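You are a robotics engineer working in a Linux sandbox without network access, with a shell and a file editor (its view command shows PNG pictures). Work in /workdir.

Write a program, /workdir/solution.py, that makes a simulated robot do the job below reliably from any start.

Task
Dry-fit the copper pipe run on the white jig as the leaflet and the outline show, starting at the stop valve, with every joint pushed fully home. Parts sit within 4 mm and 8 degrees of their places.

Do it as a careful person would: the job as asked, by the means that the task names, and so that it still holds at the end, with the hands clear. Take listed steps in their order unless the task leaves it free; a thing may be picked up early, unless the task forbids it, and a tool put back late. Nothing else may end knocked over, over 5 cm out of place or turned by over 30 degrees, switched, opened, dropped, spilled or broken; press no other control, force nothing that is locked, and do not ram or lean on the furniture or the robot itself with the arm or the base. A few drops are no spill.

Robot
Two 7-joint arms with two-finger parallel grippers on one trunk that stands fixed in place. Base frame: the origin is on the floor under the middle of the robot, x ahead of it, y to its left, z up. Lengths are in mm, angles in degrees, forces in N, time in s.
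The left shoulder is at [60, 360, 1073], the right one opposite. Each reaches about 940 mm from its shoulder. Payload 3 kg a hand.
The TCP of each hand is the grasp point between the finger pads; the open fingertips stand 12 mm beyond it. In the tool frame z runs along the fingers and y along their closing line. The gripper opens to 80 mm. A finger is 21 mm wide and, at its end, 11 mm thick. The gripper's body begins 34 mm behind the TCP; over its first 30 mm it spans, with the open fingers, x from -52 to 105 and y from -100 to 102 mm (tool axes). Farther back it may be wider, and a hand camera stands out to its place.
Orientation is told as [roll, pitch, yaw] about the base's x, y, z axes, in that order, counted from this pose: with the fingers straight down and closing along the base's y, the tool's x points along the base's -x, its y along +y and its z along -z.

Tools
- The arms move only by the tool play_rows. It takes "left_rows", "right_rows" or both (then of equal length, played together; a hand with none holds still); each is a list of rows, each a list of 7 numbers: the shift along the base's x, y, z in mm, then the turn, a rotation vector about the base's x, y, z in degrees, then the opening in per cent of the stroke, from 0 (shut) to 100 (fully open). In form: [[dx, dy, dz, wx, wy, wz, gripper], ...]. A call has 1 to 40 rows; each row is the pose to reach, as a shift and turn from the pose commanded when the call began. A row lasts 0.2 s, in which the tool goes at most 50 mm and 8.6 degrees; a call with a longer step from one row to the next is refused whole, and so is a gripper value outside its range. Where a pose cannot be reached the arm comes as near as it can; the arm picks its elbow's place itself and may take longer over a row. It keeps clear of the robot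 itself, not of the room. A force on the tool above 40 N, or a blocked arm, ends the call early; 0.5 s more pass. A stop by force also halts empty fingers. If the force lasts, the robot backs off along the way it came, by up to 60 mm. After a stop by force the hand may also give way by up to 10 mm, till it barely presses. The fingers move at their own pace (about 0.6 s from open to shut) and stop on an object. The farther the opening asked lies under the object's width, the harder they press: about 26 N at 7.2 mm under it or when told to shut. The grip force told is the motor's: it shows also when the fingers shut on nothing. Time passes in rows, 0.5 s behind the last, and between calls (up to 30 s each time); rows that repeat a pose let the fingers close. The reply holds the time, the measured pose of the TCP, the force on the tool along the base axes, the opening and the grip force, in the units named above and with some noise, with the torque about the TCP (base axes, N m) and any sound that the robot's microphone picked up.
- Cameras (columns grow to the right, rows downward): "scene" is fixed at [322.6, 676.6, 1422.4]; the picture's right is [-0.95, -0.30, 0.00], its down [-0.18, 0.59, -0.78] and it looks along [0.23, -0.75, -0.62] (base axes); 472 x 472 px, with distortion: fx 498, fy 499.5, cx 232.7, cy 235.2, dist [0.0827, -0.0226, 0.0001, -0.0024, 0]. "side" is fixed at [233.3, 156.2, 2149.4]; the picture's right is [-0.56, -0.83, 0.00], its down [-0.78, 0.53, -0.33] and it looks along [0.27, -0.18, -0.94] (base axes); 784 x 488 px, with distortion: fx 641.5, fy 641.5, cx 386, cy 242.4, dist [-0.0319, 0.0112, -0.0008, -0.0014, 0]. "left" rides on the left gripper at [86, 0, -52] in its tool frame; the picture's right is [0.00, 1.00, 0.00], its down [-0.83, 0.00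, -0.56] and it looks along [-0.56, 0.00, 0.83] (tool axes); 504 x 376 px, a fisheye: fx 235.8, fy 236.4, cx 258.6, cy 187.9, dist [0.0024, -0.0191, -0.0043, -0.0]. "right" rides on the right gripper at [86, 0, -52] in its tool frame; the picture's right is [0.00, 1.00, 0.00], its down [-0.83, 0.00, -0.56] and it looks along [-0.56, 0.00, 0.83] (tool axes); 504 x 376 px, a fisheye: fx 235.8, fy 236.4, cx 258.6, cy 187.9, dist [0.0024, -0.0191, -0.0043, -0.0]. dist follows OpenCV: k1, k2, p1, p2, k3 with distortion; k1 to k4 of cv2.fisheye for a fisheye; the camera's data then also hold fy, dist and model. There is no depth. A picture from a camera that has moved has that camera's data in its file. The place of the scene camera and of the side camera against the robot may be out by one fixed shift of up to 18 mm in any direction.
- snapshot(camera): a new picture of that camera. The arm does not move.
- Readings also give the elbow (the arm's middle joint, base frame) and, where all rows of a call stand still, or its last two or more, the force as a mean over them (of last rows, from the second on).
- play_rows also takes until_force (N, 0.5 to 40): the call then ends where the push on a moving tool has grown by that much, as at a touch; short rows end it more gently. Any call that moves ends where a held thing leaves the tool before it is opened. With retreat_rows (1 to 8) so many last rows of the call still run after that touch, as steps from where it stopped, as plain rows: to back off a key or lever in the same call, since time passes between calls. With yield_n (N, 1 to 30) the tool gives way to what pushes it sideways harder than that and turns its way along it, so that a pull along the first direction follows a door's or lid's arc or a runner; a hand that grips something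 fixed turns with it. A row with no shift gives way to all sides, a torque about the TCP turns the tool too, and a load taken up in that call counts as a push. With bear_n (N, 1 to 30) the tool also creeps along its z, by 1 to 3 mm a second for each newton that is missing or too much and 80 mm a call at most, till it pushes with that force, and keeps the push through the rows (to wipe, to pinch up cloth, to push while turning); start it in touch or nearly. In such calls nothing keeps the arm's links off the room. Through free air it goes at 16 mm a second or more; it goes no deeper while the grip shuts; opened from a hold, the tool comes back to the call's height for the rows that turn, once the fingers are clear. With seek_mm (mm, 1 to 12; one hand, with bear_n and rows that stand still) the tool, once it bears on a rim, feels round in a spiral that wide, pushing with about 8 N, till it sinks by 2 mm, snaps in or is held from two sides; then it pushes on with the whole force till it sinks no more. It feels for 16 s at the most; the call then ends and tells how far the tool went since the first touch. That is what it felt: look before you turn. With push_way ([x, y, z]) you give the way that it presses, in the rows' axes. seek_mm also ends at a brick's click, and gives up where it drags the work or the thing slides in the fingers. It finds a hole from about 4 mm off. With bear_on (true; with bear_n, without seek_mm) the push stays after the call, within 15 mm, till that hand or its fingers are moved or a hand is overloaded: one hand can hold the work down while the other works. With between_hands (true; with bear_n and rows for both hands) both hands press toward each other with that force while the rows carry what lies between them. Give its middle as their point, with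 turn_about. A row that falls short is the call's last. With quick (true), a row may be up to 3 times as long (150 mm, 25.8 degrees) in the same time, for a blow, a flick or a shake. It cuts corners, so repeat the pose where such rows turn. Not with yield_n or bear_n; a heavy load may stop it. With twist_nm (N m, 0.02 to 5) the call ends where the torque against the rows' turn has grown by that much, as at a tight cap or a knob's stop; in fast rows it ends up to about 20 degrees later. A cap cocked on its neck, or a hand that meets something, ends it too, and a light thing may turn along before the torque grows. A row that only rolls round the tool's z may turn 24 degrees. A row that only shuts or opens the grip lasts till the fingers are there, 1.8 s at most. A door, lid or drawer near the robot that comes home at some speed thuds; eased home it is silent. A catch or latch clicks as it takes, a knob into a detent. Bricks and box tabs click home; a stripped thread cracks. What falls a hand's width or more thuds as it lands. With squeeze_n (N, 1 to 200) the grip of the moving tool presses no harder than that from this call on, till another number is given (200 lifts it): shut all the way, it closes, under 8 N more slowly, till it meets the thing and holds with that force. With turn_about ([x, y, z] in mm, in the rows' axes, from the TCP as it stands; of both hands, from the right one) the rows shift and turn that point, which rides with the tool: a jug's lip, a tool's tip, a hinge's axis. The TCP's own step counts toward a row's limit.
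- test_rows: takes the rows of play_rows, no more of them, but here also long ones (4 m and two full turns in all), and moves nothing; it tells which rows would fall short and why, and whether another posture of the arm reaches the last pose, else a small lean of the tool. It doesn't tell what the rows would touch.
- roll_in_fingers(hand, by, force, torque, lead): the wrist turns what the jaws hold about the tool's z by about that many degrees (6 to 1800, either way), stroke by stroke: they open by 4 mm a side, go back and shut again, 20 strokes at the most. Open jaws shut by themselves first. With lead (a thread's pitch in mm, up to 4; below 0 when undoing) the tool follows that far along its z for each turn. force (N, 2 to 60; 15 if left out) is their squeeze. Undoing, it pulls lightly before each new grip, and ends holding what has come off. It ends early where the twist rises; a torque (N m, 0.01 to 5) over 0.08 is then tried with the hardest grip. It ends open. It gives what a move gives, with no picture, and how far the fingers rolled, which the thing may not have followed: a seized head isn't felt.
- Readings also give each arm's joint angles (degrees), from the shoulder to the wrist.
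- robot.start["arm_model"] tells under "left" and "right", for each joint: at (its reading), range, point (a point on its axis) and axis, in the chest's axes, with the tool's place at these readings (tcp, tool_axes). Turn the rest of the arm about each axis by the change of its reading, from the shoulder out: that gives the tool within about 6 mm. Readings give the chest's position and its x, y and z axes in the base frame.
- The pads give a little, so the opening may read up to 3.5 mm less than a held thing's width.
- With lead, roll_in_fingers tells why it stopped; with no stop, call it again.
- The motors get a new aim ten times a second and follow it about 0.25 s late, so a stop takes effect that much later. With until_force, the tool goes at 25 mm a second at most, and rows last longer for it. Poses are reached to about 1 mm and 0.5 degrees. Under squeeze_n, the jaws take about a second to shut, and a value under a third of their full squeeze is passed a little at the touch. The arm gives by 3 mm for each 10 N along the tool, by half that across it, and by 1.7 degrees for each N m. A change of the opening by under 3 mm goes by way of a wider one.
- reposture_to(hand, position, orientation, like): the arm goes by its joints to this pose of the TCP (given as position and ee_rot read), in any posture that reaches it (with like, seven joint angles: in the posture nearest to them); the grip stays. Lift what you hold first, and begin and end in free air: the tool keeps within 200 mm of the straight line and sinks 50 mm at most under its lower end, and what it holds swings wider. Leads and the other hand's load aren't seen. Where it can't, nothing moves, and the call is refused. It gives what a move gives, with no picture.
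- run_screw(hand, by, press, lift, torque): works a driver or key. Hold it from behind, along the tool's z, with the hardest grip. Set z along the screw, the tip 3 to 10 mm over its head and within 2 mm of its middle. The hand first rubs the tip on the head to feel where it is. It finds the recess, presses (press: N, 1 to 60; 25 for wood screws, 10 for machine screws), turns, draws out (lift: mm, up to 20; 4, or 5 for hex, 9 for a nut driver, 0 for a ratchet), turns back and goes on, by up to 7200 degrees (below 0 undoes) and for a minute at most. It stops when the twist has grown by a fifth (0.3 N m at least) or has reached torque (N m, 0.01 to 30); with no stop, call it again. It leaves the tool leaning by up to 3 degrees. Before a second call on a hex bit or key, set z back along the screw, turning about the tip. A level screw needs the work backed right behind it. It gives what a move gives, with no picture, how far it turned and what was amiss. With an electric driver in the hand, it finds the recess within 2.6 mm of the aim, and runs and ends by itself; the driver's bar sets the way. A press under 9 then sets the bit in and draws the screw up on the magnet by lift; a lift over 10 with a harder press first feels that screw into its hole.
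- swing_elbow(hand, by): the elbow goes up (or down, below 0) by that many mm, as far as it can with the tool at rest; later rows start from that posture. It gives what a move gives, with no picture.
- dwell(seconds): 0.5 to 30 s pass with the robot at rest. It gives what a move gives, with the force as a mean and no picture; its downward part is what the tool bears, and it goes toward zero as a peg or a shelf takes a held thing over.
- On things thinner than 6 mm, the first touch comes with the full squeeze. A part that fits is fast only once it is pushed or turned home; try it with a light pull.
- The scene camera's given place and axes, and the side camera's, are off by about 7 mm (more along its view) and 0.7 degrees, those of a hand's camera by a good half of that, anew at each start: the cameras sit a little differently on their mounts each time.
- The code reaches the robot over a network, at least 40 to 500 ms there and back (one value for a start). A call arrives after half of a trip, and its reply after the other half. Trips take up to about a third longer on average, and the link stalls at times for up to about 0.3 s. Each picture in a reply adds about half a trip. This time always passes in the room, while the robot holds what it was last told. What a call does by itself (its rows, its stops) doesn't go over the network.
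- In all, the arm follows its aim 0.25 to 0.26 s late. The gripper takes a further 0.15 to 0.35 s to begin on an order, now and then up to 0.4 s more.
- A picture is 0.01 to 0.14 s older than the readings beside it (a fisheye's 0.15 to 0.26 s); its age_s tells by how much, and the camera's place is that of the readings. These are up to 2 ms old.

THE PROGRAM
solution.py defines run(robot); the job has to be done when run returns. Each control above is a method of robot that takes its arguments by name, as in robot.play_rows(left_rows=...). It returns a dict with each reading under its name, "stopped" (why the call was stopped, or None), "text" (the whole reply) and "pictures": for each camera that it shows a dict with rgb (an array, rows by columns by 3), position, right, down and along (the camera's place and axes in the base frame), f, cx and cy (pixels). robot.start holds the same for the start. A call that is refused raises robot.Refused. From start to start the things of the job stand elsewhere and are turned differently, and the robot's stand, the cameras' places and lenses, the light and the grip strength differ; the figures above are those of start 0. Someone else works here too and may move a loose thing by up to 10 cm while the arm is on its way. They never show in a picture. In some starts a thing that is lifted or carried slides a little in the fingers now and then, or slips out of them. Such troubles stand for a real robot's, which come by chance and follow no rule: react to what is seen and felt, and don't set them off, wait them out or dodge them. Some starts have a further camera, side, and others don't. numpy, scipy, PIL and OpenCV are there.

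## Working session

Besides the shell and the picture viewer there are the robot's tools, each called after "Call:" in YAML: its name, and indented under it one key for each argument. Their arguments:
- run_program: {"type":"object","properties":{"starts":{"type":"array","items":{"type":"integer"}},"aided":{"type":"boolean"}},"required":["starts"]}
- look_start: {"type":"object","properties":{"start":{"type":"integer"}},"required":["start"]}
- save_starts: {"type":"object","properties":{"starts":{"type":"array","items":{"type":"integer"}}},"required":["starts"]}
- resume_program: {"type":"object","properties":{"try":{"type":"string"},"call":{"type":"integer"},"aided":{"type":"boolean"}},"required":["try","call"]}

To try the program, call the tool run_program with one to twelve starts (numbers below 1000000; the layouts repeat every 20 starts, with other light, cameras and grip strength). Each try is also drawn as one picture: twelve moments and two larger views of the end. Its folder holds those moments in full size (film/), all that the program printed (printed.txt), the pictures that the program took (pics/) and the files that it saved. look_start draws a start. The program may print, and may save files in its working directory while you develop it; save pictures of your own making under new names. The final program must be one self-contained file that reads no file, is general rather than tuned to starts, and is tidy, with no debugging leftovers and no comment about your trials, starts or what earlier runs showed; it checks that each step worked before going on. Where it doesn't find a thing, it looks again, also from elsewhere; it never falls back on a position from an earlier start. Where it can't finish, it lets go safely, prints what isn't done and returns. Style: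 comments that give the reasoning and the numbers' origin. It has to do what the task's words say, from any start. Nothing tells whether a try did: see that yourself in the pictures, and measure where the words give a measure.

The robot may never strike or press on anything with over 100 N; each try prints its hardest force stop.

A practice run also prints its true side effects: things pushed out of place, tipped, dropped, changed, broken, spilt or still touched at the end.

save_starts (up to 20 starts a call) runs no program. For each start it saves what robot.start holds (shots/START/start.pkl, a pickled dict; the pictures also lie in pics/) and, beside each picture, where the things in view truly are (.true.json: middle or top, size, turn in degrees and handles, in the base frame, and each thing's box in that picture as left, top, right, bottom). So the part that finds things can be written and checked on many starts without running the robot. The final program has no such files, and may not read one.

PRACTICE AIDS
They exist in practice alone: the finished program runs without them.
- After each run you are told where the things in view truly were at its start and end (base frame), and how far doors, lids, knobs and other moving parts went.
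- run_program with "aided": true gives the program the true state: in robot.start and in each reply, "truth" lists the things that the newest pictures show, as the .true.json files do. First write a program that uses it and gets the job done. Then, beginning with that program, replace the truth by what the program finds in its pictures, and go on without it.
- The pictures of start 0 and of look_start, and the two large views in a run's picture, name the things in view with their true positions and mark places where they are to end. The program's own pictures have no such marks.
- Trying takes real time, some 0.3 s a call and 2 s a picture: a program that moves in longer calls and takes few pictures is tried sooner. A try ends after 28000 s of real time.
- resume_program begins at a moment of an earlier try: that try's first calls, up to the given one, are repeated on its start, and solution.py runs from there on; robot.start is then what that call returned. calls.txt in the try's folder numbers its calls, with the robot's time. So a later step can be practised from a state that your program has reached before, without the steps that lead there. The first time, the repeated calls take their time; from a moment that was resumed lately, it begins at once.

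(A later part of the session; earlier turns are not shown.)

```bash
cd /workdir; cat src/h_job.py
```

```text
# ------------------------------------------------------------------ feeling for a joint

class Aim:
    """What is believed about where a joint's middle is, across the way of pushing and upward.

    The pictures and the grasp give it to about 0.5 mm, now and then to 1.3 mm. A joint takes
    an end that is within 0.7 mm, so an end that meets the rim rules out a disc of that size.
    """
    places = np.array(list(itertools.product(np.arange(-3, 3.1, .25), repeat=2)))
    catches = np.exp(-2 * norm(places[:, None] - places, axis=2) ** 2)

    def __init__(self, doubt=.5):
        off = norm(self.places - (0, -.2), axis=1) / doubt  # too low is harmless: the jig holds it up
        self.belief = np.exp(-.5 * off ** 2) + .04 * np.exp(-.5 * (off / 2.6) ** 2)

    def best(self):
        return self.places[(self.catches @ self.belief).argmax()]

    def rule_out(self, aimed, met):
        self.belief *= np.clip((norm(self.places - met, axis=1) - .45) / .4, .05, 1)
        self.belief *= np.clip(norm(self.places - aimed, axis=1) / .6, .5, 1)

    def loosen(self):
        """After new pictures, what was felt before counts only half."""
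        self.belief **= .5


# ------------------------------------------------------------------ the job

CARRY = 62      # the TCP's height over the jig on the way: the load just clears the other parts
TABLE_HEIGHT = 740      # only a first guess: the calibration measures the jig's height
# Views of the outline: target x and y, the hand's yaw, pitch and roll, distance. Turns show how
# a camera sits sideways, leans how far back it sits, targets far apart how the jig is turned.
CALIBRATION = [(-30, -100, 0, 20, 0, 260), (0, -210, 0, 0, 0, 190), (-50, -215, -45, 25, 0, 175),
               (-20, -110, -75, 15, 0, 200), (60, -110, 0, 20, 20, 175), (-70, -10, 0, 20, -20, 175),
               (20, 0, 45, 10, 0, 190), (-40, -30, 100, 20, 0, 200), (-40, -200, 90, 10, 0, 190)]
# Pushing on a branch shoves the line that it comes from aside, by the 3 mm of play in the
# saddles, and can ease its joints. So before these steps, and at the end, fittings are pushed
# back: the fitting's step, the heading, and how far past the outline it may go. All of these
# pushes close the joints ahead of them, and the last ones are too short to lever on any other.
HOME = 5        # so far that it stops by itself
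RIGHTING = {12: [(5, 0, 0), (11, 90, 0)],
            14: [(11, 90, 0), (7, 90, HOME), (7, 180, 0)],
            "end": [(7, 90, HOME), (13, -90, HOME), (11, 90, 0), (9, 0, HOME), (16, 0, HOME),
                    (7, 180, 0), (11, 180, 0)]}


def persist(action, attempts=3):
    """Call action with the number of the attempt till it goes well."""
    for attempt in range(attempts - 1):
        with suppress(Trouble):
            return action(attempt)
    return action(attempts - 1)


class Fitter:
    def __init__(self, robot):
        self.robot = robot
        self.arms = [Arm(robot, side) for side in ("right", "left")]
        self.arm = None         # the one at work; the other one waits aside
        self.site = None
        self.held = None        # the part in the hand
        self.grasp = None       # the tool's pose in that part's frame
        self.width = 0          # that part's width between the pads
        self.seated = set()     # the steps that were seen to be done
        self.focus = None       # where the part in question was last seen
        self.baulked = 0        # how many grips in a row have failed

    # ---- getting about

    def turning_place(self, point):
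        """A place near the point where the hand has room to turn and lean any way.

        By the arm's lengths, it has the reach for that from 400 to 660 mm off the shoulder.
        """
        point = self.site.inland(point)
        out = (point - self.arm.shoulder) * (1, 1, 0)
        return self.site.inland(point + unit(out) * (np.clip(norm(out), 400, 660) - norm(out)))

    def travel(self, T):
        """To T by way of the carrying height; large turns are made where there is room."""
        arm, site = self.arm, self.site
        start, floor = arm.aim, site.jig[2, 3] + CARRY
        a, b = (np.r_[S[:2, 3], max(S[2, 3], floor)] for S in (start, T))
        turn = wrap(tool_yaw(T) - tool_yaw(start))
        # of the two ways round, take the one that stays within the last joint's range
        needed = (arm.wrist(T)[1] - arm.wrist(start)[1]
                  + heading(b - arm.shoulder) - heading(a - arm.shoulder))
        turn += 360 * round((needed - turn) / 360)
        stations = [(b, T, turn)]
        if abs(turn) > 12 or norm(b - a) > 130:
            # a load stays level on the way; an empty hand turns upright
            first, last = (S if self.held else tool_pose(a, tool_yaw(S)) for S in (start, T))
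            stations = [(self.turning_place(a), first, 0), (self.turning_place(b), last, turn), (b, T, 0)]
        try:
            if a[2] - start[2, 3] > 2:
                arm.move(shifted(start, a - start[:3, 3]), still=0)
            for point, axes, spin in stations:
                station = shifted(axes, point - axes[:3, 3])
                if norm(point - arm.aim[:3, 3]) > 2 or norm(turn_between(arm.aim, station)) > 1:
                    arm.sweep(station, spin)
            if b[2] - T[2, 3] > 2:
                arm.move(T)
        except Trouble:
            if self.holding() or not self.held:     # a load that slips out says nothing about T
                site.misses.append((T, 70))
            raise

    def park(self):
        """Bring the arm at work back in front of its shoulder, out of the other one's way."""
        if self.arm:
            arm, top = self.arm, self.site.jig[2, 3]
            self.travel(tool_pose((*self.turning_place(arm.aim[:3, 3])[:2], top + 200)))
            # The left arm steps outward. The right one has the wall there, so it rises till
            # the other's wrist passes under it.
            front = arm.shoulder + (330, 0, 0)
            x, y, _ = front + (0, 200, 0) if arm.outward > 0 else self.site.inland(front)
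            arm.sweep(tool_pose((x, y, top + 280)))
            if arm.outward < 0:
                arm.sweep(tool_pose((x, y, top + 580)))
            self.arm = None

    def use(self, arm):
        if arm is not self.arm:
            self.park()
            self.arm, (x, y, _) = arm, self.site.inland(arm.aim[:3, 3] + (60, 0, 0))
            arm.sweep(tool_pose((x, y, self.site.jig[2, 3] + 280)))

    def viewpoint(self, arm, points, way, distance):
        """Cost and tool pose for a picture of all the points, from about the direction way."""
        site, target = self.site, (points.min(0) + points.max(0)) / 2
        obstacles, options = site.obstacles(), []
        inward = unit((site.inland(arm.shoulder + (400, 0, 0)) - target) * (1, 1, 0))
        if self.held:   # the hand must lean aside for the camera to see past its load
            rolls, load = (0, 25, -25), unit(carry(inv(self.grasp @ CAMERA), self.held.kind.cloud))
        else:
            rolls, load = (0,), -UP[None]
        for give in (0, .2, .4, .7, 1):
            eye = target + distance * unit(way + give * inward)
            for yaw, pitch, roll in itertools.product(range(-180, 180, 30), (0, 15, 30, -15), rolls):
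                T = tool_pose(eye, yaw, pitch, roll) @ inv(CAMERA)
                rays = unit((points - eye) @ T[:3, :3])
                # the picture is free from 11 degrees behind the camera to 52 toward the fingers
                ahead = np.degrees(np.arctan2(-rays[:, 0], rays[:, 2]))
                if (-11 < ahead.min() and ahead.max() < 52 and abs(rays[:, 1]).max() < .76
                        and (rays @ load.T).max() < .997 and T[2, 3] > site.jig[2, 3] + CARRY - 5):
                    cost = site.cost(arm, T, [self.width if self.held else 80], obstacles)
                    effort = (abs(pitch) + abs(roll)) / 40 + abs(wrap(yaw - tool_yaw(arm.aim))) / 60
                    options.append((plus(cost, effort, 8 * give), T))
            if give and cheapest(options):
                return cheapest(options)

    def look_at(self, points, way, distance):
        """A picture of the points, by the arm at work unless the other is much better placed."""
        options = [(found[0] + 4 * (arm is not self.arm), arm, found[1])
                   for arm in ([self.arm] if self.held else self.arms)
                   if (found := self.viewpoint(arm, points, way, distance))]
        if not options:
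            raise Trouble("no camera gets a view of the place")
        _, arm, T = cheapest(options)
        self.use(arm)
        if not self.held:
            arm.opening = 80    # the fingers leave the picture on the way
        self.travel(T)
        return arm.look(self.site.kit())

    def look_over(self, spot, way=UP):
        """Take stock of the loose parts round that spot."""
        spot = np.r_[spot[:2], self.site.jig[2, 3]]
        ring = spot + 130 * np.array([(1, 0, 0), (-1, 0, 0), (0, 1, 0), (0, -1, 0)])
        self.take_stock(self.look_at(ring, way, 290), spot)

    # ---- surveying

    def survey_jig(self, attempt):
        """Find the jig, and calibrate both hand cameras on its outline."""
        height, left = TABLE_HEIGHT + TABLE_TO_JIG, self.arms[1]
        score, jig = max((find_jig(View(data), height) for data in self.robot.start["pictures"].values()),
                         key=lambda found: found[0])
        if attempt:
            score = 0
            self.park()
        for y in (100, 250, -30):
            if score < .25:     # look again, from over the table; no wall is near the left arm
                left.sweep(tool_pose((480 + 50 * attempt, y, height + 320)))
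                score, jig = find_jig(left.look(), height)
        if score < .25:
            raise Trouble("the jig isn't in sight")
        self.site, self.arm = Site(jig), left
        shots, colours = [], ([], [])
        for k, arm in enumerate(self.arms):
            self.use(arm)
            for x, y, yaw, pitch, roll, distance in CALIBRATION:
                T = tool_pose(carry(self.site.jig, (x, y, 0)), -arm.outward * yaw, pitch, roll)
                T = T @ pose(-distance * LOOKS_ALONG) @ inv(CAMERA)
                for _ in range(5):
                    if arm.strain(T) is None:
                        T = shifted(T, 30 * unit((arm.shoulder - T[:3, 3]) * (1, 1, .3)))
                if arm.strain(T) is not None:
                    with suppress(Trouble):     # a picture from short of that pose serves as well
                        self.travel(T)
                view = arm.look()
                if not shots and (closer := find_jig(view, height))[0] > .25:
                    self.site = Site(closer[1])
                if found := locate(view, self.site.jig):
                    shots.append((k, view.reported, *found))
                    colour, seen = view.plan(view.data["rgb"], self.site.jig @ pose((*RELAY, 0)), 50, 4)
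                    colours[k].append(colour[seen].astype(float))
            if len(colours[k]) < 4:
                raise Trouble("the outline doesn't match the pictures")
        jig, mounts = calibrate(self.site.jig, shots)
        self.site = Site(jig)
        for arm, mount, colour in zip(self.arms, mounts, map(np.vstack, colours)):
            colour = colour[(colour.max(1) < 250) & (colour.min(1) > 60)]
            arm.mount, arm.white = mount, np.median(colour / colour[:, 1:2], 0)

    def survey_table(self, attempt):
        """Find the kit board with its parts, the wall at the table's end and the leaflet."""
        site = self.site
        table = site.jig @ pose((0, 0, -TABLE_TO_JIG))
        self.use(self.arms[0])
        target, leaflet = carry(table, (-20, PLATE[0][1] - 60 * attempt, 0)), []
        for height in (330, 290):   # first from the jig's end, then from over the board
            self.travel(tool_pose(site.inland(target + (-40, 0, height)), 0, 12) @ inv(CAMERA))
            view = self.arm.look()
            board, wall = find_board(view, table)
            leaflet += find_leaflet(view, table)
            # the first view shows more of the leaflet's foot, the second its end
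            ends = [found.end for found in leaflet]
            site.walls = [wall, *(found._replace(end=max(ends)) for found in leaflet[:1])]
            target = board[:3, 3]
        site.boards[1:] = [(board, -KIT, KIT)]
        self.arm.wall = wall
        view.board = site.kit()
        view.maps.clear()
        self.take_stock(view, target)
        site.add_rails()

    def take_stock(self, view, centre, half=200):
        """Replace what is known of the loose parts round centre by what the view shows."""
        site = self.site
        frame = level(*centre[:2], site.jig[2, 3] + AXIS)
        shown = [p for p in site.loose if abs(p.middle() - centre)[:2].max() < half - 40
                 and view.within(view.project(p.points())).all()]
        site.loose = [p for p in site.loose if p not in shown]
        hidden = site.valve + [piece for p in site.parts() for piece in p.pieces()]
        missing = site.missing()

        def rate(part):
            for _ in range(2):
                part.T, quality = fit(part.kind, part.T, [view], hidden, levelled(part.T),
                                      lying(part.kind, .5), 5)
            doubts = on_end(part.T) + sum(g.kind is part.kind and norm(g.middle() - part.middle()) < 20
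                                          for g in site.ghosts)
            return quality * filling(view, part.kind, part.T) ** .5 - .08 * doubts

        # Most parts lie where they were, and an earlier close look is better than this one.
        found = []
        for part in shown:
            again = Part(part.kind, part.T)
            quality = rate(again)
            if abs(again.points() - part.points()).max() < 4:
                found.append((quality + .12, part))
        for kind, count in missing.items():
            for x, y, yaw in candidates(view, kind, frame, half, hidden, count + 4):
                # follow the line of sight to the height at which it would lie there
                point, eye = carry(frame, (x, y, 0)), view.place[:3, 3]
                point += (point - eye) * (site.ground(point) + kind.rest - point[2]) / (point - eye)[2]
                poses = [site.lay(kind, point[:2], yaw + extra) for extra in (0, 90, 180, 270)]
                for T in poses + site.stand(kind, point[:2]) if kind.is_small else poses[:1]:
                    part = Part(kind, T)
                    found.append((rate(part), part))
        # Best first, with a bonus for size: an elbow's shape is also found within a tee.
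        taken = []
        for quality, part in sorted(found, key=lambda f: -f[0] - len(f[1].kind.cloud) ** .5 / 200):
            core = carry(part.T, part.kind.cloud[::7] * .7 + part.kind.middle * .3)
            if quality > .4 and missing[part.kind] and all(
                    norm(core[:, None] - other, axis=2).min() > 4 for other in taken):
< truncated lines 279-606 >
...stacles) for T in spots]
            if any(places):
                return self.lay_down(cheapest(filter(None, places))[1])
            # It sits too far askew in the fingers to be laid flat: set it down as it hangs.
            hanging = carry(self.arm.tool @ inv(self.grasp), part.kind.cloud)
            self.lay_down(shifted(self.arm.tool, np.r_[spots[0][:2, 3] - hanging.mean(0)[:2],
                                                       site.jig[2, 3] - hanging[:, 2].min()]))
        elif self.held:
            self.focus, self.held = self.arm.tool[:3, 3], None  # it has fallen about here

    # ---- joining

    def insert(self, number):
        """Bring the held part in front of its joint, feel for the joint and push the part in."""
        site, part, aim = self.site, self.held, Aim()
        for tries in (1, 3, 5, 7):
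            if self.check_hold(shifted(self.entry(number), 35 * UP), suspect=tries > 3):
                aim = Aim(doubt=.9)
            if self.enter(number, aim, tries):
                return self.let_go(number)
            self.arm.move(shifted(self.arm.aim, 35 * UP), pace=10, still=0)
            if STEPS[number].joins in site.placed:      # pushes on its rim may have shifted it
                self.inspect(STEPS[number].joins)
            aim.loosen()
        raise Trouble(f"the {part.kind.name} didn't find its joint")

    def entry(self, number):
        """The tool pose with the held part just short of its joint."""
        site, kind = self.site, self.held.kind
        found = approach(site, self.arm, number, self.grasp, self.width, site.obstacles(), slack=1.5)
        if not found:
            raise Trouble(f"as it sits in the fingers, the {kind.name} can't be brought home")
        return shifted(found[1], -site.way(number) * (kind.depth + START_GAP))

    def enter(self, number, aim, tries):
        """Try that many places for the joint, and push home at the first that takes the end."""
        arm, kind, site = self.arm, self.held.kind, self.site
        start, way = self.entry(number), site.way(number)
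        axes = np.array([way, np.cross(UP, way), UP])
        nose = carry(inv(start), site.goal(number)[:3, 3] + way * (kind.nose - kind.depth - START_GAP))
        saddle = site.saddle(number)

        def aimed(place):
            """The tool's pose with the nose at that place. A pipe swings about its saddle for it."""
            T = shifted(start, place @ axes[1:])
            if saddle is None:
                return T
            tip = carry(T, nose)
            ahead, aside, _ = axes @ (tip - saddle) + (START_GAP, 0, 0)
            swing = heading((ahead, aside - np.clip(aside, -PLAY, PLAY)))
            dip = heading((ahead, max(0, -place[1] - .25)))
            return pose(tip, swing * UP + dip * axes[1]) @ pose(-tip) @ T

        self.travel(shifted(start, 40 * UP))
        arm.settle(shifted(aimed(aim.best() * (1, 0)), 18 * UP), nose, .5)
        if arm.feel(-17.5 * UP, 5, pace=1.5):
            early = arm.tool[2, 3] - start[2, 3]
            note("touched", early)
            if early > 3:
                return False
            start = shifted(start, (early + .5) * UP)   # saddle and jig are a sure measure of height

        def progress():     # along the way, across it and upward, from where the ends meet
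            return axes @ (carry(arm.tool, nose) - carry(start, nose)) - (START_GAP, 0, 0)

        def push(depth, force):
            """Push on to that depth, easing off sideways at each stop, as long as that gains ground."""
            reached = max(progress()[0], 0)
            while arm.feel(way * (depth - progress()[0]), force) and progress()[0] > reached + .7:
                reached = progress()[0]
                arm.play([arm.aim])
                sideways = (axes @ (arm.force - rest))[1:] @ axes[1:]
                note("  stop", progress(), axes @ (arm.force - rest))
                if norm(sideways) > 2:      # the arm gives by 0.15 to 0.3 mm for each N
                    arm.play([shifted(arm.aim, .15 * sideways)], still=0)

        for _ in range(tries):
            place = aim.best()
            arm.settle(aimed(place), nose, .3, 2)
            if not self.holding():
                raise Trouble(f"the {kind.name} has left the fingers")
            rest = arm.force
            with suppress(Trouble):     # however a push ends, what counts is how far it got
                push(7, 5)
                if progress()[0] > 5:   # more than the run's play can give
                    swing = turn_between(aimed(place), start)
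                    if norm(swing) > .5:    # back in line, which draws the fitting along
                        arm.play(arm.line(pose(saddle, swing) @ pose(-saddle) @ arm.aim, .5))
                        note("  straight", swing, progress(), axes @ (arm.force - rest))
                    push(kind.depth + 4, 8)
            if progress()[0] > 5:
                note("in", progress())
                arm.relax(way)
                return True
            note("blocked", progress(), place)
            aim.rule_out(place, progress()[1:])
            arm.move(shifted(arm.aim, -way * (progress()[0] + START_GAP)), still=0)
        return False

    def inspect(self, number):
        """Look at a placed part and the fitting before it. Returns how far it stands from home.

        Once both ends of a pipe are in, only the distance of the fittings tells of its joints.
        """
        site, part, way = self.site, self.site.placed[number], self.site.way(number)
        before = next((n for n in upstream(number) if not STEPS[n].kind.is_pipe), None)
        pair = [site.placed[n] for n in (before, number) if n]
        spread, drawn = (5, 5, .3, .5, .5, 3), site.drawn(number)
        for slant in (0, .45):      # from a second place, the gleams and the exposure are different
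            view = self.look_at(np.vstack([p.points() for p in pair]), unit(UP - (slant, 0, 0)), 185)
            if self.held:
                view.hand += [carry(self.arm.tool @ inv(self.grasp), p) for p in self.held.kind.pieces]
            if before:
                other = pair[0]
                T, quality = fit(other.kind, other.T, [view], site.others(other), other.T, spread, 4)
                if quality < .4:
                    continue
                other.T = T
            home = shifted(drawn, way * (site.astray(before, drawn[:3, 3]) @ way))
            fits = [fit(part.kind, T, [view], site.others(part), T, spread, 4)
                    for T in (shifted(home, -way * back) for back in (0, 6, 13))]
            T, quality = max(fits, key=lambda f: f[1] + .05 * (f is fits[0]))
            off = home[:3, 3] - T[:3, 3]
            gap = off @ way
            note("seen", number, quality, "gap", gap, inv(site.jig) @ pose(T[:3, 3] - drawn[:3, 3] + site.jig[:3, 3]) @ pose(turn=turn_between(drawn, T)))
            if (quality > .45 and -4.5 < gap < part.kind.depth - 1 and norm(off - gap * way) < 6
                    and norm(turn_between(drawn, T)) < 10):
                part.T = T
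                return gap
        self.give_up(number)
        raise Trouble(f"the {part.kind.name} isn't seen in its joint")

    def give_up(self, number):
        """Count a placed part as loose again, unless others hang on it."""
        site = self.site
        if not any(STEPS[n].joins == number for n in site.placed):
            self.seated.discard(number)
            site.loose.append(site.placed.pop(number))
            self.focus = site.loose[-1].middle()

    def press(self, number, toward, past, force=4):
        """Push a placed part in that heading with the shut fingers, to past mm beyond the outline.

        It stops earlier at that force. The joints hold by less than 1 N, so parts that spring
        back from a push fly out of them: the push is light, and is eased off slowly.
        """
        site, kind, drawn = self.site, STEPS[number].kind, self.site.drawn(number)
        way, origin = (site.jig @ level(0, 0, 0, toward))[:3, 0], drawn[:3, 3]
        on_an_end = kind.is_round or kind is TEE and toward == STEPS[number].push
        back = origin - way * (kind.nose if on_an_end else 12.5)
        if kind is ELBOW:   # on the other socket's sleeve, as the round knee would slip aside
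            back = back + 10 * (drawn[:3, 0] + drawn[:3, 1] - way)
        lag = max(0, -site.astray(number, origin) @ way) + 7    # it may have moved since it was seen
        everything, others = site.obstacles() + (0, 0, 0, 1.5), site.obstacles(but=site.placed.values())
        options = []
        for arm, (cost, touch) in itertools.product(self.arms, pushers(back, way)):
            cost += 3 * (arm is not self.arm) + abs(wrap(tool_yaw(touch) - tool_yaw(arm.aim))) / 180
            if not options or cost < cheapest(options)[0]:
                cost = plus(cost, site.cost(arm, shifted(touch, -way * lag), [0], everything),
                            site.cost(arm, shifted(touch, way * min(past, 2)), [0], others))
                options += [(cost, arm, touch)] * (cost is not None)
        if not options:
            raise Trouble(f"the fingers don't get behind the {kind.name}")
        _, arm, touch = cheapest(options)
        self.point_down(arm, shifted(touch, -way * lag))
        arm.creep(shifted(touch, way * past), way, force)
        note("pressed", number, toward, (arm.tool - touch)[:3, 3] @ way, arm.force @ way, arm.side, touch @ DOWNWARD)
        arm.move(shifted(arm.aim, -way * (3 + force / 3)), pace=.25, still=0)
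        arm.release(0)

    def set_right(self, when, nudges=True):
        """Do the pushes that are due before that step; without nudges, only those that close joints."""
        for number, toward, past in RIGHTING.get(when, []):
            if number in self.site.placed and (past == HOME or nudges):
                with suppress(Trouble):     # the look that follows tells what is left to do
                    self.press(number, toward, past, 4 if past == HOME else 2)

    # ---- the sequence

    def fit_part(self, number):
        """Bring one part from wherever it lies into its joint."""
        kind, site = STEPS[number].kind, self.site
        for _ in range(5):      # more than one round only if a part has to be laid down on the way
            wanted = self.search(kind)
            part = next((p for p in site.strays(number) if p is not wanted), wanted)
            self.focus = part.middle()
            self.measure(part)
            if part is not wanted:
                self.lift_out(part)
            elif self.baulked < 2 and on_end(part.T):
                self.topple(part)
            elif self.baulked < 2 and (choice := self.plan(part, number)):
                arm, grasp, tool, relay = choice
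                self.pick(part, number, arm, grasp, tool)
                if relay is None:
                    return self.insert(number)
                self.lay_down(relay)
                continue
            elif not (kind.is_pipe and part.T[2, 3] < site.jig[2, 3] + 3 and self.shove(part)):
                self.lift_out(part)
            self.look_over(self.focus)      # after so rough a move it may lie anyhow
        raise Trouble(f"no grip takes the {kind.name} to its place")

    def seat(self, number):
        """Push till the joint looks shut, or nearly so and a push gains nothing more."""
        gap = self.inspect(number)
        for force in (4, 7, 10):
            if gap < .7:
                return
            self.press(number, STEPS[number].push, HOME, force)
            before, gap = gap, self.inspect(number)
            if before - .7 < gap < 2:
                return
        if gap > 4:     # a smaller gap is left to the pushes of later steps and the last check
            self.give_up(number)
            raise Trouble(f"the {STEPS[number].kind.name} won't go home")

    def do_step(self, number, again):
        """One step of the leaflet; again says that an earlier try at it went wrong."""
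        site, joins = self.site, STEPS[number].joins
        if again:
            self.arm.untwist()
            self.put_aside()
            self.look_over(self.focus)
        if number not in site.placed:
            self.set_right(number)
            if joins in site.placed and (again or number in RIGHTING or joins != number - 1):
                if self.inspect(joins) > 3:
                    self.seat(line_end(joins) if line_end(joins) in site.placed else joins)
            self.fit_part(number)
        self.seat(number)

    def assemble(self):
        """Always work on the first step that isn't known to be done."""
        troubles, again = Counter(), False
        while waiting := [n for n in STEPS if n not in self.seated]:
            number = waiting[0]
            try:
                self.do_step(number, again)
                self.seated.add(number)
                again = False
            except Trouble as trouble:
                print(f"Step {number}: {trouble}.")
                troubles[number] += 1
                again = True
                if troubles[number] > 9:
                    raise

    def fault(self, number):
        """A fitting's gap and its distance from the outline, as a share of what may be left.

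        The pictures are good to about 1 mm. A bad reading is taken again, as a few are far out.
        """
        worst = np.inf
        for _ in range(2):
            if worst > 1 and number in self.site.placed:
                with suppress(Trouble):
                    gap = self.inspect(number)
                    off = norm(self.site.astray(number, self.site.drawn(number)[:3, 3]))
                    worst = min(worst, max(gap / 1.5, off / 3.3))
        return worst

    def finish(self):
        """Later pushes can ease earlier joints and shift the run: push it all together, and check it."""
        for nudges in (True, True, False):
            self.set_right("end", nudges)
            faults = {n: self.fault(n) for n, step in STEPS.items() if not step.kind.is_pipe}
            if max(faults.values()) <= 1 or len(self.site.placed) < len(STEPS):
                break
        self.seated -= {n for n, fault in faults.items() if fault > 1.3}

    def run(self):
        try:
            persist(self.survey_jig)
            persist(self.survey_table)
            for _ in range(3):
                if len(self.seated) < len(STEPS):
                    self.assemble()
                    self.finish()
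        except (Trouble, Lost) as trouble:
            print(f"Stopped: {trouble}.")
            with suppress(Trouble):
                self.put_aside()
        with suppress(Trouble):
            persist(lambda _: self.park())
        missing = [f"{n} ({step.kind.name})" for n, step in STEPS.items() if n not in self.seated]
        print("Not done: step " + ", ".join(missing) if missing else "The run is fitted and checked.")


def run(robot):
    Fitter(robot).run()
```

```bash
cd /workdir; cat src/z_dbg.py; grep -n "isn't where\|measured\|elbo" runs/046_start179/trace.txt | cut -c1-200 | tail -50 | head -40
```

```text
# ===== development hooks
import pickle, time, traceback, sys
LOG = []; _me = [None]; _truth = [[]]
def _fmt(T): return np.r_[T[:3, 3], Rotation.from_matrix(T[:3, :3]).as_euler('xyz', degrees=True)].round(1).tolist()
def _fmt_tool(T): return _fmt(T @ DOWNWARD)
def _s(a):
    if isinstance(a, np.ndarray): return str(_fmt(a) if a.shape == (4, 4) else a.round(1).tolist()).replace(',', '')
    return f'{a:.2f}' if isinstance(a, (float, np.floating)) else str(a)
def _true_of(kind, point):
    key = kind.name.split()[0] if kind.is_pipe else kind.name.split()[-1]
    c = [t for t in _truth[0] if key in t['name'].split() and 'centre' in t]
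    return min(c, key=lambda t: norm(np.array(t['centre']) - point), default=None)
_out = open('trace.txt', 'w')
def say(*a): print(*map(_s, a), file=_out, flush=True)
def note(*a):
    extra = []; me = _me[0]
    if a[0] == 'hold':
        T = me.arm.tool @ inv(me.grasp); t = _true_of(me.held.kind, carry(T, me.held.kind.middle)); extra = ['#', len(LOG) - 4]
        if t: extra += ['true', (np.array(t['centre']) - carry(T, me.held.kind.middle)) @ me.arm.tool[:3, :3], t['tilt']]
    if a[0] == 'seen':
        k = STEPS[a[1]].kind; m = carry(me.site.drawn(a[1]), k.middle); t = _true_of(k, m); extra = ['#', len(LOG) - 3]
        if t: extra += ['true', np.array(t['centre']) - m, t['yaw'] % 90]
    say('  ', *a, *extra)
_print = print
def print(*a, **k):
    _print(*a, **k)
    if 'file' not in k: say(f'{_now[0]:.0f}s PRINT', *a)
_now = [0, 0]; _last = ['']
_read = Arm.read
def _r(self, reply):
    _read(self, reply); _now[0] = reply['time']; _last[0] = reply['text']
    ex = [k for k in reply if 'lean' in k or 'sound' in k or 'heard' in k]
    if ex: say('   !!', reply['time'], {k: reply[k] for k in ex})
    if DEBUG.get('calls'): say('      .', reply['time'], self.side[0], _fmt_tool(self.tool), self.width, reply[self.side + '_force'], (self.stopped or '')[:70], self.joints.round().astype(int).tolist(), np.round(reply[self.side + "_elbow"]))
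Arm.read = _r
_vinit = View.__init__
VIEWS = []
def _vi(self, *a, **k):
    _vinit(self, *a, **k); self.id = len(VIEWS); VIEWS.append((a, k))
View.__init__ = _vi
_fit = fit
def fit(kind, start, views, others, pivot, spread, reach=6):
    T, q = _fit(kind, start, views, others, pivot, spread, reach)
    f = sys._getframe(1)
    while f.f_code.co_name.startswith('<'): f = f.f_back
    who = f.f_code.co_name
    if who not in ('take_stock', 'rate'):
        LOG.append(dict(who=who, kind=kind.name, start=start, views=[v.id for v in views], others=[np.float32(o) for o in others], pivot=pivot, spread=spread, reach=reach, T=T, q=q, t=_now[0]))
        if who in ('pick',): say('   pick #', len(LOG) - 1, q, inv(pivot) @ T @ inv(start) @ pivot)
    return T, q
def _wrap(name, after):
    f = getattr(Fitter, name)
    def g(self, *a, **k):
        t = time.process_time(); r = f(self, *a, **k); s = after(self, r, *a)
        say(f'{_now[0]:.0f}s {name} [{time.process_time() - t:.0f}]', *s)
        return r
    setattr(Fitter, name, g)
def _meas(s, r, p):
    t = _true_of(p.kind, p.middle())
    return (p.kind.name, p.T, LOG[-1]['q'], '#', len(LOG) - 1, *(['true', np.array(t['centre']) - p.middle(), t['yaw'], t['tilt']] if t else []))
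_wrap('survey_jig', lambda s, r, a: (s.site.jig, *[x for a in s.arms for x in (a.mount, a.white.round(2).tolist())]))
_wrap('survey_table', lambda s, r, a: (*[x for p, n, e in s.site.walls for x in (carry(inv(s.site.jig), p), n.round(2).tolist(), e - s.site.jig[1, 3])], inv(s.site.jig) @ s.site.boards[1][0], s.site.boards[1][2]))
_wrap('take_stock', lambda s, r, *a: [len(s.site.loose) + len(s.site.placed), 'v', len(VIEWS) - 1] + [f'{p.kind.name[:4]}({p.T[0,3]:.0f},{p.T[1,3]:.0f},{heading(p.T[:3,0]):.0f})' for p in s.site.loose])
_wrap('measure', _meas)
_wrap('plan', lambda s, r, p, n, sl=0: ['no plan'] if r is None else (n, r[0].side, r[1].tool @ DOWNWARD, 'at', r[2] @ DOWNWARD, *(['relay', r[3] @ DOWNWARD] if r[3] is not None else [])))
_wrap('take', lambda s, r, *a: [s.arm.width, s.grasp @ DOWNWARD])
_wrap('shove', lambda s, r, p: [r, s.focus])
_wrap('lift_out', lambda s, r, p: [p.T])
_wrap('insert', lambda s, r, n: [n])
_wrap('finish', lambda s, r: [])
_wrap('topple', lambda s, r, p: [p.T])
_adj = Fitter.press
def _adj2(self, *a):
    try:
        _adj(self, *a); out = []
        if not _truth[0]: return
        self.robot.snapshot(camera='scene')
        for n in self.site.placed:
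            k = STEPS[n].kind; m = carry(level(*(np.round((self.site.jig[:2, 3] - (12, 11)) / 50) * 50 + (12, 11)), 752) @ level(STEPS[n].x, STEPS[n].y, AXIS, STEPS[n].yaw), k.middle); t = _true_of(k, m)
            if t and n > 2 and not k.is_pipe: out.append(f"{n}:({t['centre'][0] - m[0]:.1f},{t['centre'][1] - m[1]:.1f})")
        say('       now', *out)
    except Trouble as e: say('   PRESS FAILED', *a, e); raise
Fitter.press = _adj2
_re = Arm.right_elbow
def _re2(self):
    j = self.joints; _re(self)
    if self.joints is not j and DEBUG.get('elbow'): say('   elbow', self.side[0], j.round().astype(int), self.joints.round().astype(int))
Arm.right_elbow = _re2
_cal = calibrate
def calibrate(jig, shots):
    r = _cal(jig, shots); say('cal', jig, [s[0] for s in shots]); LOG.append(dict(who='cal', jig=jig, shots=shots, r=r)); return r
class _Robot:
    def __init__(self, robot): self.__dict__['r'] = robot
    def __getattr__(self, k): return getattr(self.r, k)
    def snapshot(self, **k):
        r = self.r.snapshot(**k); t = r.get('truth') or []
        _truth[0] = t if isinstance(t, list) else [x for v in t.values() for x in v]
        return r
def run(robot):
    try:
        _me[0] = Fitter(_Robot(robot)); _me[0].run()
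    except Exception as e:
        print(repr(e), [(f.name, f.lineno) for f in traceback.extract_tb(e.__traceback__)][2:]); print(_last[0][:300])
    finally: pickle.dump((VIEWS, LOG), open('log.pkl', 'wb'))
3:227s take_stock [3] 15 v 23 shor(797,-230,177) medi(801,-180,177) long(786,-430,176) medi(792,-330,-3) shor(788,-380,176) shor(782,-480,176) elbo(673,-295,-92) long(794,-280,177) stop(675,-390,4) st
5:   measured 0.85 0.85
10:   measured 0.97 0.97
22:   measured 0.73 0.75
39:   measured 0.90 0.90
58:   measured 0.78 0.77
70:   measured 0.83 0.83
89:   measured 0.83 0.83
90:1036s measure [2] elbow [611.5 -284.0 762.0 29.7 -17.5 128.1] 0.52 # 151
101:   measured 0.87 0.87
113:   measured 0.75 0.73
126:   measured 0.84 0.84
131:1418s PRINT Step 10: the right arm didn't get there: stopped in row 1 (right hand): the held thing left the tool; the commanded pose is now the measured one.
132:1431s take_stock [4] 15 v 78 thre(591,-449,-5) adap(602,-384,176) long(786,-430,176) shor(782,-480,176) shor(789,-378,175) stop(670,-454,-7) elbo(671,-295,-93)
134:   measured 0.94 0.94
139:   measured 0.92 0.92
150:   measured 0.84 0.83
151:1697s measure [2] elbow [673.2 -295.4 768.9 0.0 -0.0 -93.0] 0.53 # 274
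155:1724s PRINT Step 11: the right arm didn't get there: stopped in row 13 (right hand): the held thing left the tool; the commanded pose is now the measured one.
156:1731s take_stock [0] 15 v 91 thre(591,-449,-5) adap(602,-384,176) long(786,-430,176) shor(782,-480,176) stop(670,-454,-7) elbo(596,-138,159)
158:   measured 0.37 0.37
159:1754s PRINT Step 11: the elbow isn't where it was.
163:1793s take_stock [0] 15 v 98 long(786,-430,176) shor(782,-480,176) stop(670,-454,-7) thre(591,-449,-5) adap(602,-384,176) elbo(585,-133,174)
164:   measured 0.30 0.30
165:1808s PRINT Step 11: the elbow isn't where it was.
177:1966s take_stock [0] 15 v 112 long(786,-430,176) shor(782,-480,176) thre(591,-449,-5) adap(602,-384,176) stop(671,-455,174) elbo(560,-125,-102)
178:   measured 0.39 0.39
179:1978s PRINT Step 11: the elbow isn't where it was.
191:2160s take_stock [0] 15 v 126 shor(782,-480,176) long(786,-430,176) stop(672,-454,-178) thre(591,-449,-5) adap(602,-384,176) elbo(574,-129,-18)
192:   measured 0.33 0.33
193:2175s PRINT Step 11: the elbow isn't where it was.
210:2443s take_stock [0] 15 v 145 thre(591,-449,-5) adap(602,-384,176) shor(782,-480,176) long(786,-430,176) stop(670,-454,-14) elbo(603,-138,175)
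211:   measured 0.34 0.34
212:2458s PRINT Step 11: the elbow isn't where it was.
231:2740s PRINT Stopped: no elbow is to be seen.
232:2755s PRINT Not done: step 11 (elbow), 12 (long pipe), 13 (stop end), 14 (short pipe), 15 (adaptor), 16 (thread cap)
```

```bash
cd /workdir; sed -n 278,610p src/h_job.py
```

```text
                    norm(core[:, None] - other, axis=2).min() > 4 for other in taken):
                missing[part.kind] -= 1
                taken.append(core)
                site.loose.append(part)

    def search(self, kind):
        """The loose part of that kind to take next: the one nearest to the jig's free area.

        One that isn't accounted for may lie in the way, so the table is searched for it first.
        """
        site = self.site
        spots = [site.boards[1][0][:3, 3]]
        spots += [carry(site.jig, (x, y, 0)) for x, y in
                  ((-20, -150), (0, 80), (60, -330), (-80, -560), (90, -560), (-200, -200), (0, 300))]
        for way, spot in itertools.product((UP, unit(UP + (0, .5, 0))), spots):
            if site.missing()[kind]:
                with suppress(Trouble):     # some spots are out of reach
                    self.look_over(spot, way)
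        if found := cheapest((site.from_relay(p), p) for p in site.loose if p.kind is kind):
            return found[1]
        raise Lost(f"no {kind.name} is to be seen")

    def measure(self, part):
        """Two close pictures from opposite sides give a loose part's full pose.

        They are taken along a fitting, so that one of them looks into its mouth.
        """
        kind, site = part.kind, self.site
        for _ in range(2):
            side = levelled(part.T)[:3, int(kind.is_pipe)]
            if side @ ((self.arm.tool @ CAMERA)[:3, 3] - part.middle()) < 0:
                side = -side
            views = [self.look_at(part.points(1.2), unit(UP + sign * .55 * side), 160)
                     for sign in (1, -1)]
            found, quality = resting_pose(site, part, views)
            if found.kind is kind and quality < .5:
                site.ghosts.append(Part(kind, part.T))
                raise Trouble(f"the {kind.name} isn't where it was")
            part.kind, part.T = found.kind, found.T
            if found.kind is not kind:
                raise Trouble(f"what looked like a {kind.name} is a {found.kind.name}")
            if not kind.is_small or on_end(part.T) or abs(side @ part.T[:3, 0]) > .7:
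                break

    # ---- handling

    def plan(self, part, number):
        """Arm, grasp, tool pose at the part, and where to lay it down if it needs a new grip; or None."""
        site, kind = self.site, part.kind
        obstacles = site.obstacles(but=[part])
        every = sorted(grasps(kind), key=lambda g: g.cost)

        @cache
        def joining(k, arm, slack):
            tool, width, _, covers = every[k]
            return not covers and approach(site, arm, number, tool, width, obstacles, slack)

        def direct(T, slack, enough=0):
            """The best way to take the part from T straight to its joint."""
            best = None
            for (k, grasp), arm in itertools.product(enumerate(every), self.arms):
                if best and (grasp.cost > best[0] or best[0] < enough):
                    break
                if join := joining(k, arm, min(slack, 1)):
                    cost = grasp.cost + join[0] + .5 * (arm is not self.arm)
                    if not best or cost < best[0]:
                        if take := stance(site, arm, kind, T, grasp, obstacles, slack):
                            best = cheapest([best or [None], (cost + take[0], arm, grasp, take[1], None)])
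            return best

        def by_relay(slack):
            """The best way to lay the part down so that it can go straight on from there."""
            takes = [(grasp.cost + take[0], arm, grasp, take[1]) for grasp in every for arm in self.arms
                     if (take := stance(site, arm, kind, part.T, grasp, obstacles, slack))]
            options = []
            for spot in self.free_spots(part):
                if part.relays and spot[:3, 0] @ part.T[:3, 0] > .8:
                    continue    # turned as it is now, it was no good
                for cost, arm, grasp, tool in sorted(takes, key=lambda t: t[0])[:12]:
                    if leave := stance(site, arm, kind, spot, grasp, obstacles, slack):
                        if onward := direct(spot, slack, enough=3):
                            cost = .3 * (cost + leave[0]) + onward[0] + 3
                            options.append((cost, arm, grasp, tool, leave[1]))
                        break
            return cheapest(options)

        # In a tight spot the margins may shrink by up to 2 mm, as the fingers go down by feel.
        # That is better than laying a part down twice: an elbow tips over its beads each time.
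        for slack in (0, 1, 2) if part.relays else ():
            if best := direct(part.T, slack):
                return best[1:]
        for slack in (0, 1, 2):
            best = direct(part.T, slack)
            if not best or best[0] > 7:
                best = cheapest(filter(None, (best, by_relay(slack))))
            if best:
                return best[1:]

    def free_spots(self, part):
        """Poses on the jig's free area in which the part could be laid down, clear of other parts."""
        def room(xy):
            return min([15] + [norm(p.middle()[:2] - xy) - p.kind.nose - part.kind.nose
                               for p in self.site.loose if p is not part])

        xy = max((carry(self.site.jig, (RELAY[0], RELAY[1] + y, 0))[:2] for y in (0, 45, -45)), key=room)
        return [self.site.lay(part.kind, xy, yaw) for yaw in range(0, 360, 45)]

    def take(self, part, tool, width, sink=0):
        """Bring the fingers down to that pose, by feel up to sink mm farther, and shut them on the part."""
        arm, down = self.arm, tool[:3, 2]
        arm.opening = min(width + SPARE, 80)
        arm.settle(shifted(tool, -30 * down), within=.6, tries=2)
        blocked = arm.feel(29 * down, 7, pace=3)
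        if not blocked:
            arm.settle(tool, within=.5, tries=2)
            if sink:
                arm.creep(shifted(tool, sink * down), down, 2)
                tool = arm.tool
            arm.shut()
        # the pads give by up to 3.5 mm, and a round part is narrower above its middle
        if blocked or not (-6 if sink else -4.5) < arm.width - width < 2.5:
            self.site.misses.append((tool, 2))
            self.baulked += 1
            found = "met something beside" if blocked else f"shut to {arm.width:.0f} mm on"
            arm.release(width + SPARE)
            raise Trouble(f"the fingers {found} the {part.kind.name}")
        self.site.loose.remove(part)
        self.held, self.grasp, self.width, self.baulked = part, inv(part.T) @ tool, width, 0

    def point_down(self, arm, tool):
        """Bring the shut fingers down to that pose, by feel, for a push."""
        self.use(arm)
        arm.opening = 0
        self.travel(tool @ pose((0, 0, -45)))
        arm.settle(tool @ pose((0, 0, -30)), within=.6, tries=2)
        if arm.feel(tool[:3, 2] * 30, 7, pace=3):
            self.site.misses.append((tool, 2))
            arm.release(0)
            raise Trouble("the fingers met something on their way down")

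    def pick(self, part, number, arm, grasp, tool):
        kind, site = part.kind, self.site
        self.use(arm)
        arm.opening = 80
        self.travel(tool @ pose((0, 0, -55)))
        # a last look: it may have been moved in the meantime
        view = arm.look(site.kit())
        T, quality = fit(kind, part.T, [view], site.others(part), part.T, (3, 3, .1, .1, .1, 3), 4)
        shift = T[:3, 3] - part.T[:3, 3]
        if quality < .45 or norm(shift) > 3:
            raise Trouble(f"the {kind.name} isn't where it was")
        if kind.is_round and kind is not ADAPTOR:   # it has no top side, so any roll is as good
            part.T = tool @ inv(grasp.tool)
        part.T = shifted(part.T, shift / 2)
        self.take(part, shifted(tool, shift / 2), grasp.width)
        off, way = part.T[:3, 3] - site.goal(number)[:3, 3], site.way(number)
        if norm(off) < kind.depth + 4:      # left from an earlier try, it may be in the joint
            arm.feel(-way * (kind.depth + 5 + off @ way), 12)
        arm.move(shifted(arm.aim, 20 * UP), pace=8, still=0)

    def holding(self):
        """Whether there is still something between the pads."""
        return self.held is not None and self.arm.width > self.width - 6

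    def check_hold(self, near, suspect):
        """See how the part sits in the fingers, close to that pose but against a plain ground.

        Returns whether it has slid. Unless that is suspected already, the picture must clearly say so.
        """
        arm, part, site = self.arm, self.held, self.site
        kind, obstacles = part.kind, site.obstacles()
        tree = cKDTree(obstacles[:, :3])

        def clutter(T):
            eye, cloud = (T @ CAMERA)[:3, 3], carry(T @ inv(self.grasp), kind.cloud[::5])
            behind = eye + (cloud - eye) * np.arange(1.2, 3, .04)[:, None, None]
            return (tree.query(behind, distance_upper_bound=6)[0] < 6).any(0).mean()

        places = [shifted(near, (x, y, 10)) for x, y in itertools.product((0, -35, 35, -65), (0, -35, 35))]
        place = cheapest((plus(site.cost(arm, T, [self.width], obstacles + (0, 0, 0, 3)), 8 * clutter(T),
                               norm(T[:3, 3] - near[:3, 3]) / 80), T) for T in places)
        self.travel(place[1] if place else near)
        view = arm.look(site.kit())
        if not self.holding():
            raise Trouble(f"the {kind.name} has left the fingers")
        part.T = arm.tool @ inv(self.grasp)
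        others, rolls = site.others(part), not kind.is_round
        # The pads fix it across the fingers; it can slide and swing between them.
        starts = [arm.tool @ pose((0, 0, slide), (0, swing, 0)) @ inv(self.grasp)
                  for slide, swing in ((0, 0), (0, -9), (0, 9), (7, 0))]
        spread = 4, .4, 4, 3 * rolls, 6, .5 if kind.is_pipe else 3
        fits = [fit(kind, T, [view], others, arm.tool, spread, 6) for T in starts]
        T, quality = max(fits, key=lambda f: f[1] + .05 * (f is fits[0]))
        # Only a shift across the line of sight is seen well enough to tell a slip by.
        before, after = (carry(S, kind.cloud) - view.place[:3, 3] for S in (part.T, T))
        moved = norm(np.cross(unit(before), after), axis=1).max()
        note("hold", quality, moved, inv(arm.tool) @ T @ self.grasp)
        if quality < .45 or kind.is_small and moved > 8:    # a third of its length: it has swung round
            raise Trouble(f"the {kind.name} doesn't sit in the fingers as it was taken")
        close, fair = fit(kind, part.T, [view], others, arm.tool, (.7, .4, .4, .5 * rolls, .5, .5), 2)
        slid = moved > 2.5 and quality > fair + (-.03 if suspect else .08)
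        note("fair", fair)
        if slid:
            print(f"The {kind.name} has slid by {moved:.0f} mm in the fingers.")
        T = fit(kind, T, [view], others, arm.tool, spread, 2)[0] if slid else close
        note("tight", inv(arm.tool) @ T @ self.grasp)
        self.grasp = inv(T) @ arm.tool
        return slid

    def let_go(self, number=None):
        """Open the hand; number is the step whose joint the part is in."""
        part, self.held, arm = self.held, None, self.arm
        part.T = arm.tool @ inv(self.grasp)
        self.focus = part.middle()
        if number:
            self.site.placed[number] = part
            arm.open_to(self.width + 7)
            arm.move(shifted(arm.aim, -1.5 * self.site.way(number)), still=0)   # off the saddle
        else:
            self.site.loose.append(part)
        arm.release(self.width + 7)

    def lay_down(self, tool):
        """Lower the held part at that tool pose till it touches, and let go."""
        arm, part = self.arm, self.held
        self.travel(shifted(tool, 35 * UP))
        if not self.holding():
            raise Trouble(f"the {part.kind.name} has left the fingers")
        if not arm.feel(-25 * UP, 4, pace=3) and not arm.feel(-16 * UP, 3, pace=.8):
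            raise Trouble(f"the {part.kind.name} found no ground")
        self.let_go()
        part.relays += 1

    def topple(self, part):
        """Lay a part that stands on end on its side, by turning the hand through 75 degrees.

        The hand can lean 50 degrees away from its camera and 25 toward it. So leaning, the
        fingertips clear the ground if the pads' middle is 15.5 mm over it.
        """
        site, width = self.site, part.kind.girth
        obstacles, options = site.obstacles(but=[part]), []
        places = [np.r_[T[:2, 3], site.ground(T[:3, 3]) + 15.5] for T in (part.T, self.free_spots(part)[0])]
        for arm in self.arms:
            take, leave = (cheapest((site.cost(arm, T, (width, width + SPARE), obstacles, .5), T)
                                    for yaw in range(0, 360, 15)
                                    for T in [tool_pose(xyz, yaw, pitch) @ pose((0, 0, -3.4))])
                           for xyz, pitch in zip(places, (50, -25)))
            if take and leave:
                options.append((take[0] + leave[0], arm, take[1], leave[1]))
        if not options:
            return self.lift_out(part)
        _, arm, take, leave = cheapest(options)
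        self.use(arm)
        self.travel(take @ pose((0, 0, -55)))
        self.take(part, take, width)
        arm.move(shifted(arm.aim, 20 * UP), pace=8, still=0)
        self.lay_down(leave)

    def shove(self, part):
        """Slide a pipe along the edge of the jig or the board till an end stands out to be gripped.

        In the gap between the two, the fingers don't get down to its middle. Shut, they skim
        2.7 mm over the board and meet the top 5 mm of its end. Returns whether there is a way.
        """
        site, kind, middle, axis = self.site, part.kind, part.T[:3, 3], part.T[:3, 0]
        obstacles, options = site.obstacles(but=[part]), []
        height = site.jig[2, 3] - TABLE_TO_JIG + TABLE_TO_KIT + 2.7 + 12

        def needed(way):
            """How far it has to go that way, with 15 mm to spare; None if something is in the way."""
            for far in range(15, 330, 15):
                end = middle + way * (far + kind.nose - 9)
                if site.ground(end) > end[2] or norm(obstacles[:, :3] - end, axis=1).min() < 10:
                    return None
                grips = [tool_pose(end + 3.4 * UP, heading(way) + yaw) for yaw in (0, 180)]
                if any(site.cost(arm, T, [22 + SPARE], obstacles) for arm in self.arms for T in grips):
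                    return far + 15

        for (frame, *_), side in itertools.product(site.boards, (0, 90, 180, 270)):
            way = (frame @ level(0, 0, 0, side))[:3, 0]
            if abs(way @ axis) > .9 and (far := needed(way)):
                x, y, _ = middle - np.sign(way @ axis) * kind.nose * axis - 18 * way
                for arm, yaw in itertools.product(self.arms, (0, 90, 180, 270)):
                    start = tool_pose((x, y, height), heading(way) + yaw)
                    costs = [site.cost(arm, shifted(start, way * s), [0], obstacles)
                             for s in np.linspace(0, far, 9)]
                    options.append((plus(far / 10, *costs), arm, start, way * far))
        if not cheapest(options):
            return False
        _, arm, start, shift = cheapest(options)
        self.point_down(arm, start)
        arm.feel(shift, 6, pace=3)
        part.T = shifted(part.T, (arm.tool - start)[:3, 3])
        self.focus, self.baulked = part.middle(), 0
        arm.move(shifted(arm.aim, -4 * unit(shift)), still=0)
        arm.release(0)
        return True

    def lift_out(self, part):
        """Move a part that no usual grip gets at to the jig's free area, with the very fingertips."""
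        site, kind, self.baulked = self.site, part.kind, 0
        if on_end(part.T):
            middle = part.T[:3, 3] + UP * (kind.nose - 9) * (kind is not ADAPTOR)
            grips = [(level(*middle, yaw), kind.girth, 0) for yaw in range(0, 180, 30)]
        else:
            grips = [Grip(x, 0, 90, 22, abs(x) / 15) for x in (0, -15, 15)] if kind.is_pipe else kind.grips
            grips = [(part.T @ level(g.x, g.y, 0, g.across), g.width, g.cost) for g in grips]
        obstacles, options = site.obstacles(but=[part]), []
        for arm, (frame, width, cost), side in itertools.product(self.arms, grips, (0, 180)):
            yaw = heading(frame[:3, 1]) + side
            tools = [tool_pose(frame[:3, 3] + rise * UP, yaw) for rise in (18, 14, 10)]
            costs = [site.cost(arm, T, (width, width + SPARE), obstacles, 1) for T in tools]
            options.append((plus(costs[0], cost, 2 * costs.count(None)), arm, tools[0], width))
        if not cheapest(options):
            raise Trouble(f"the fingers don't get round the {kind.name}")
        _, arm, tool, width = cheapest(options)
        self.use(arm)
        self.travel(tool @ pose((0, 0, -45)))
        self.take(part, tool, width, sink=10)
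        arm.move(shifted(arm.aim, 20 * UP), pace=3, still=0)
        self.put_aside()

    def put_aside(self):
        """Empty the hand, onto the jig's free area."""
        if self.holding():
            site, part = self.site, self.held
            grasp, obstacles = Grasp(self.grasp, self.width, 0, False), site.obstacles()
            spots = self.free_spots(part)
            places = [stance(site, self.arm, part.kind, T, grasp, obstacles) for T in spots]
            if any(places):
                return self.lay_down(cheapest(filter(None, places))[1])
            # It sits too far askew in the fingers to be laid flat: set it down as it hangs.
            hanging = carry(self.arm.tool @ inv(self.grasp), part.kind.cloud)
```

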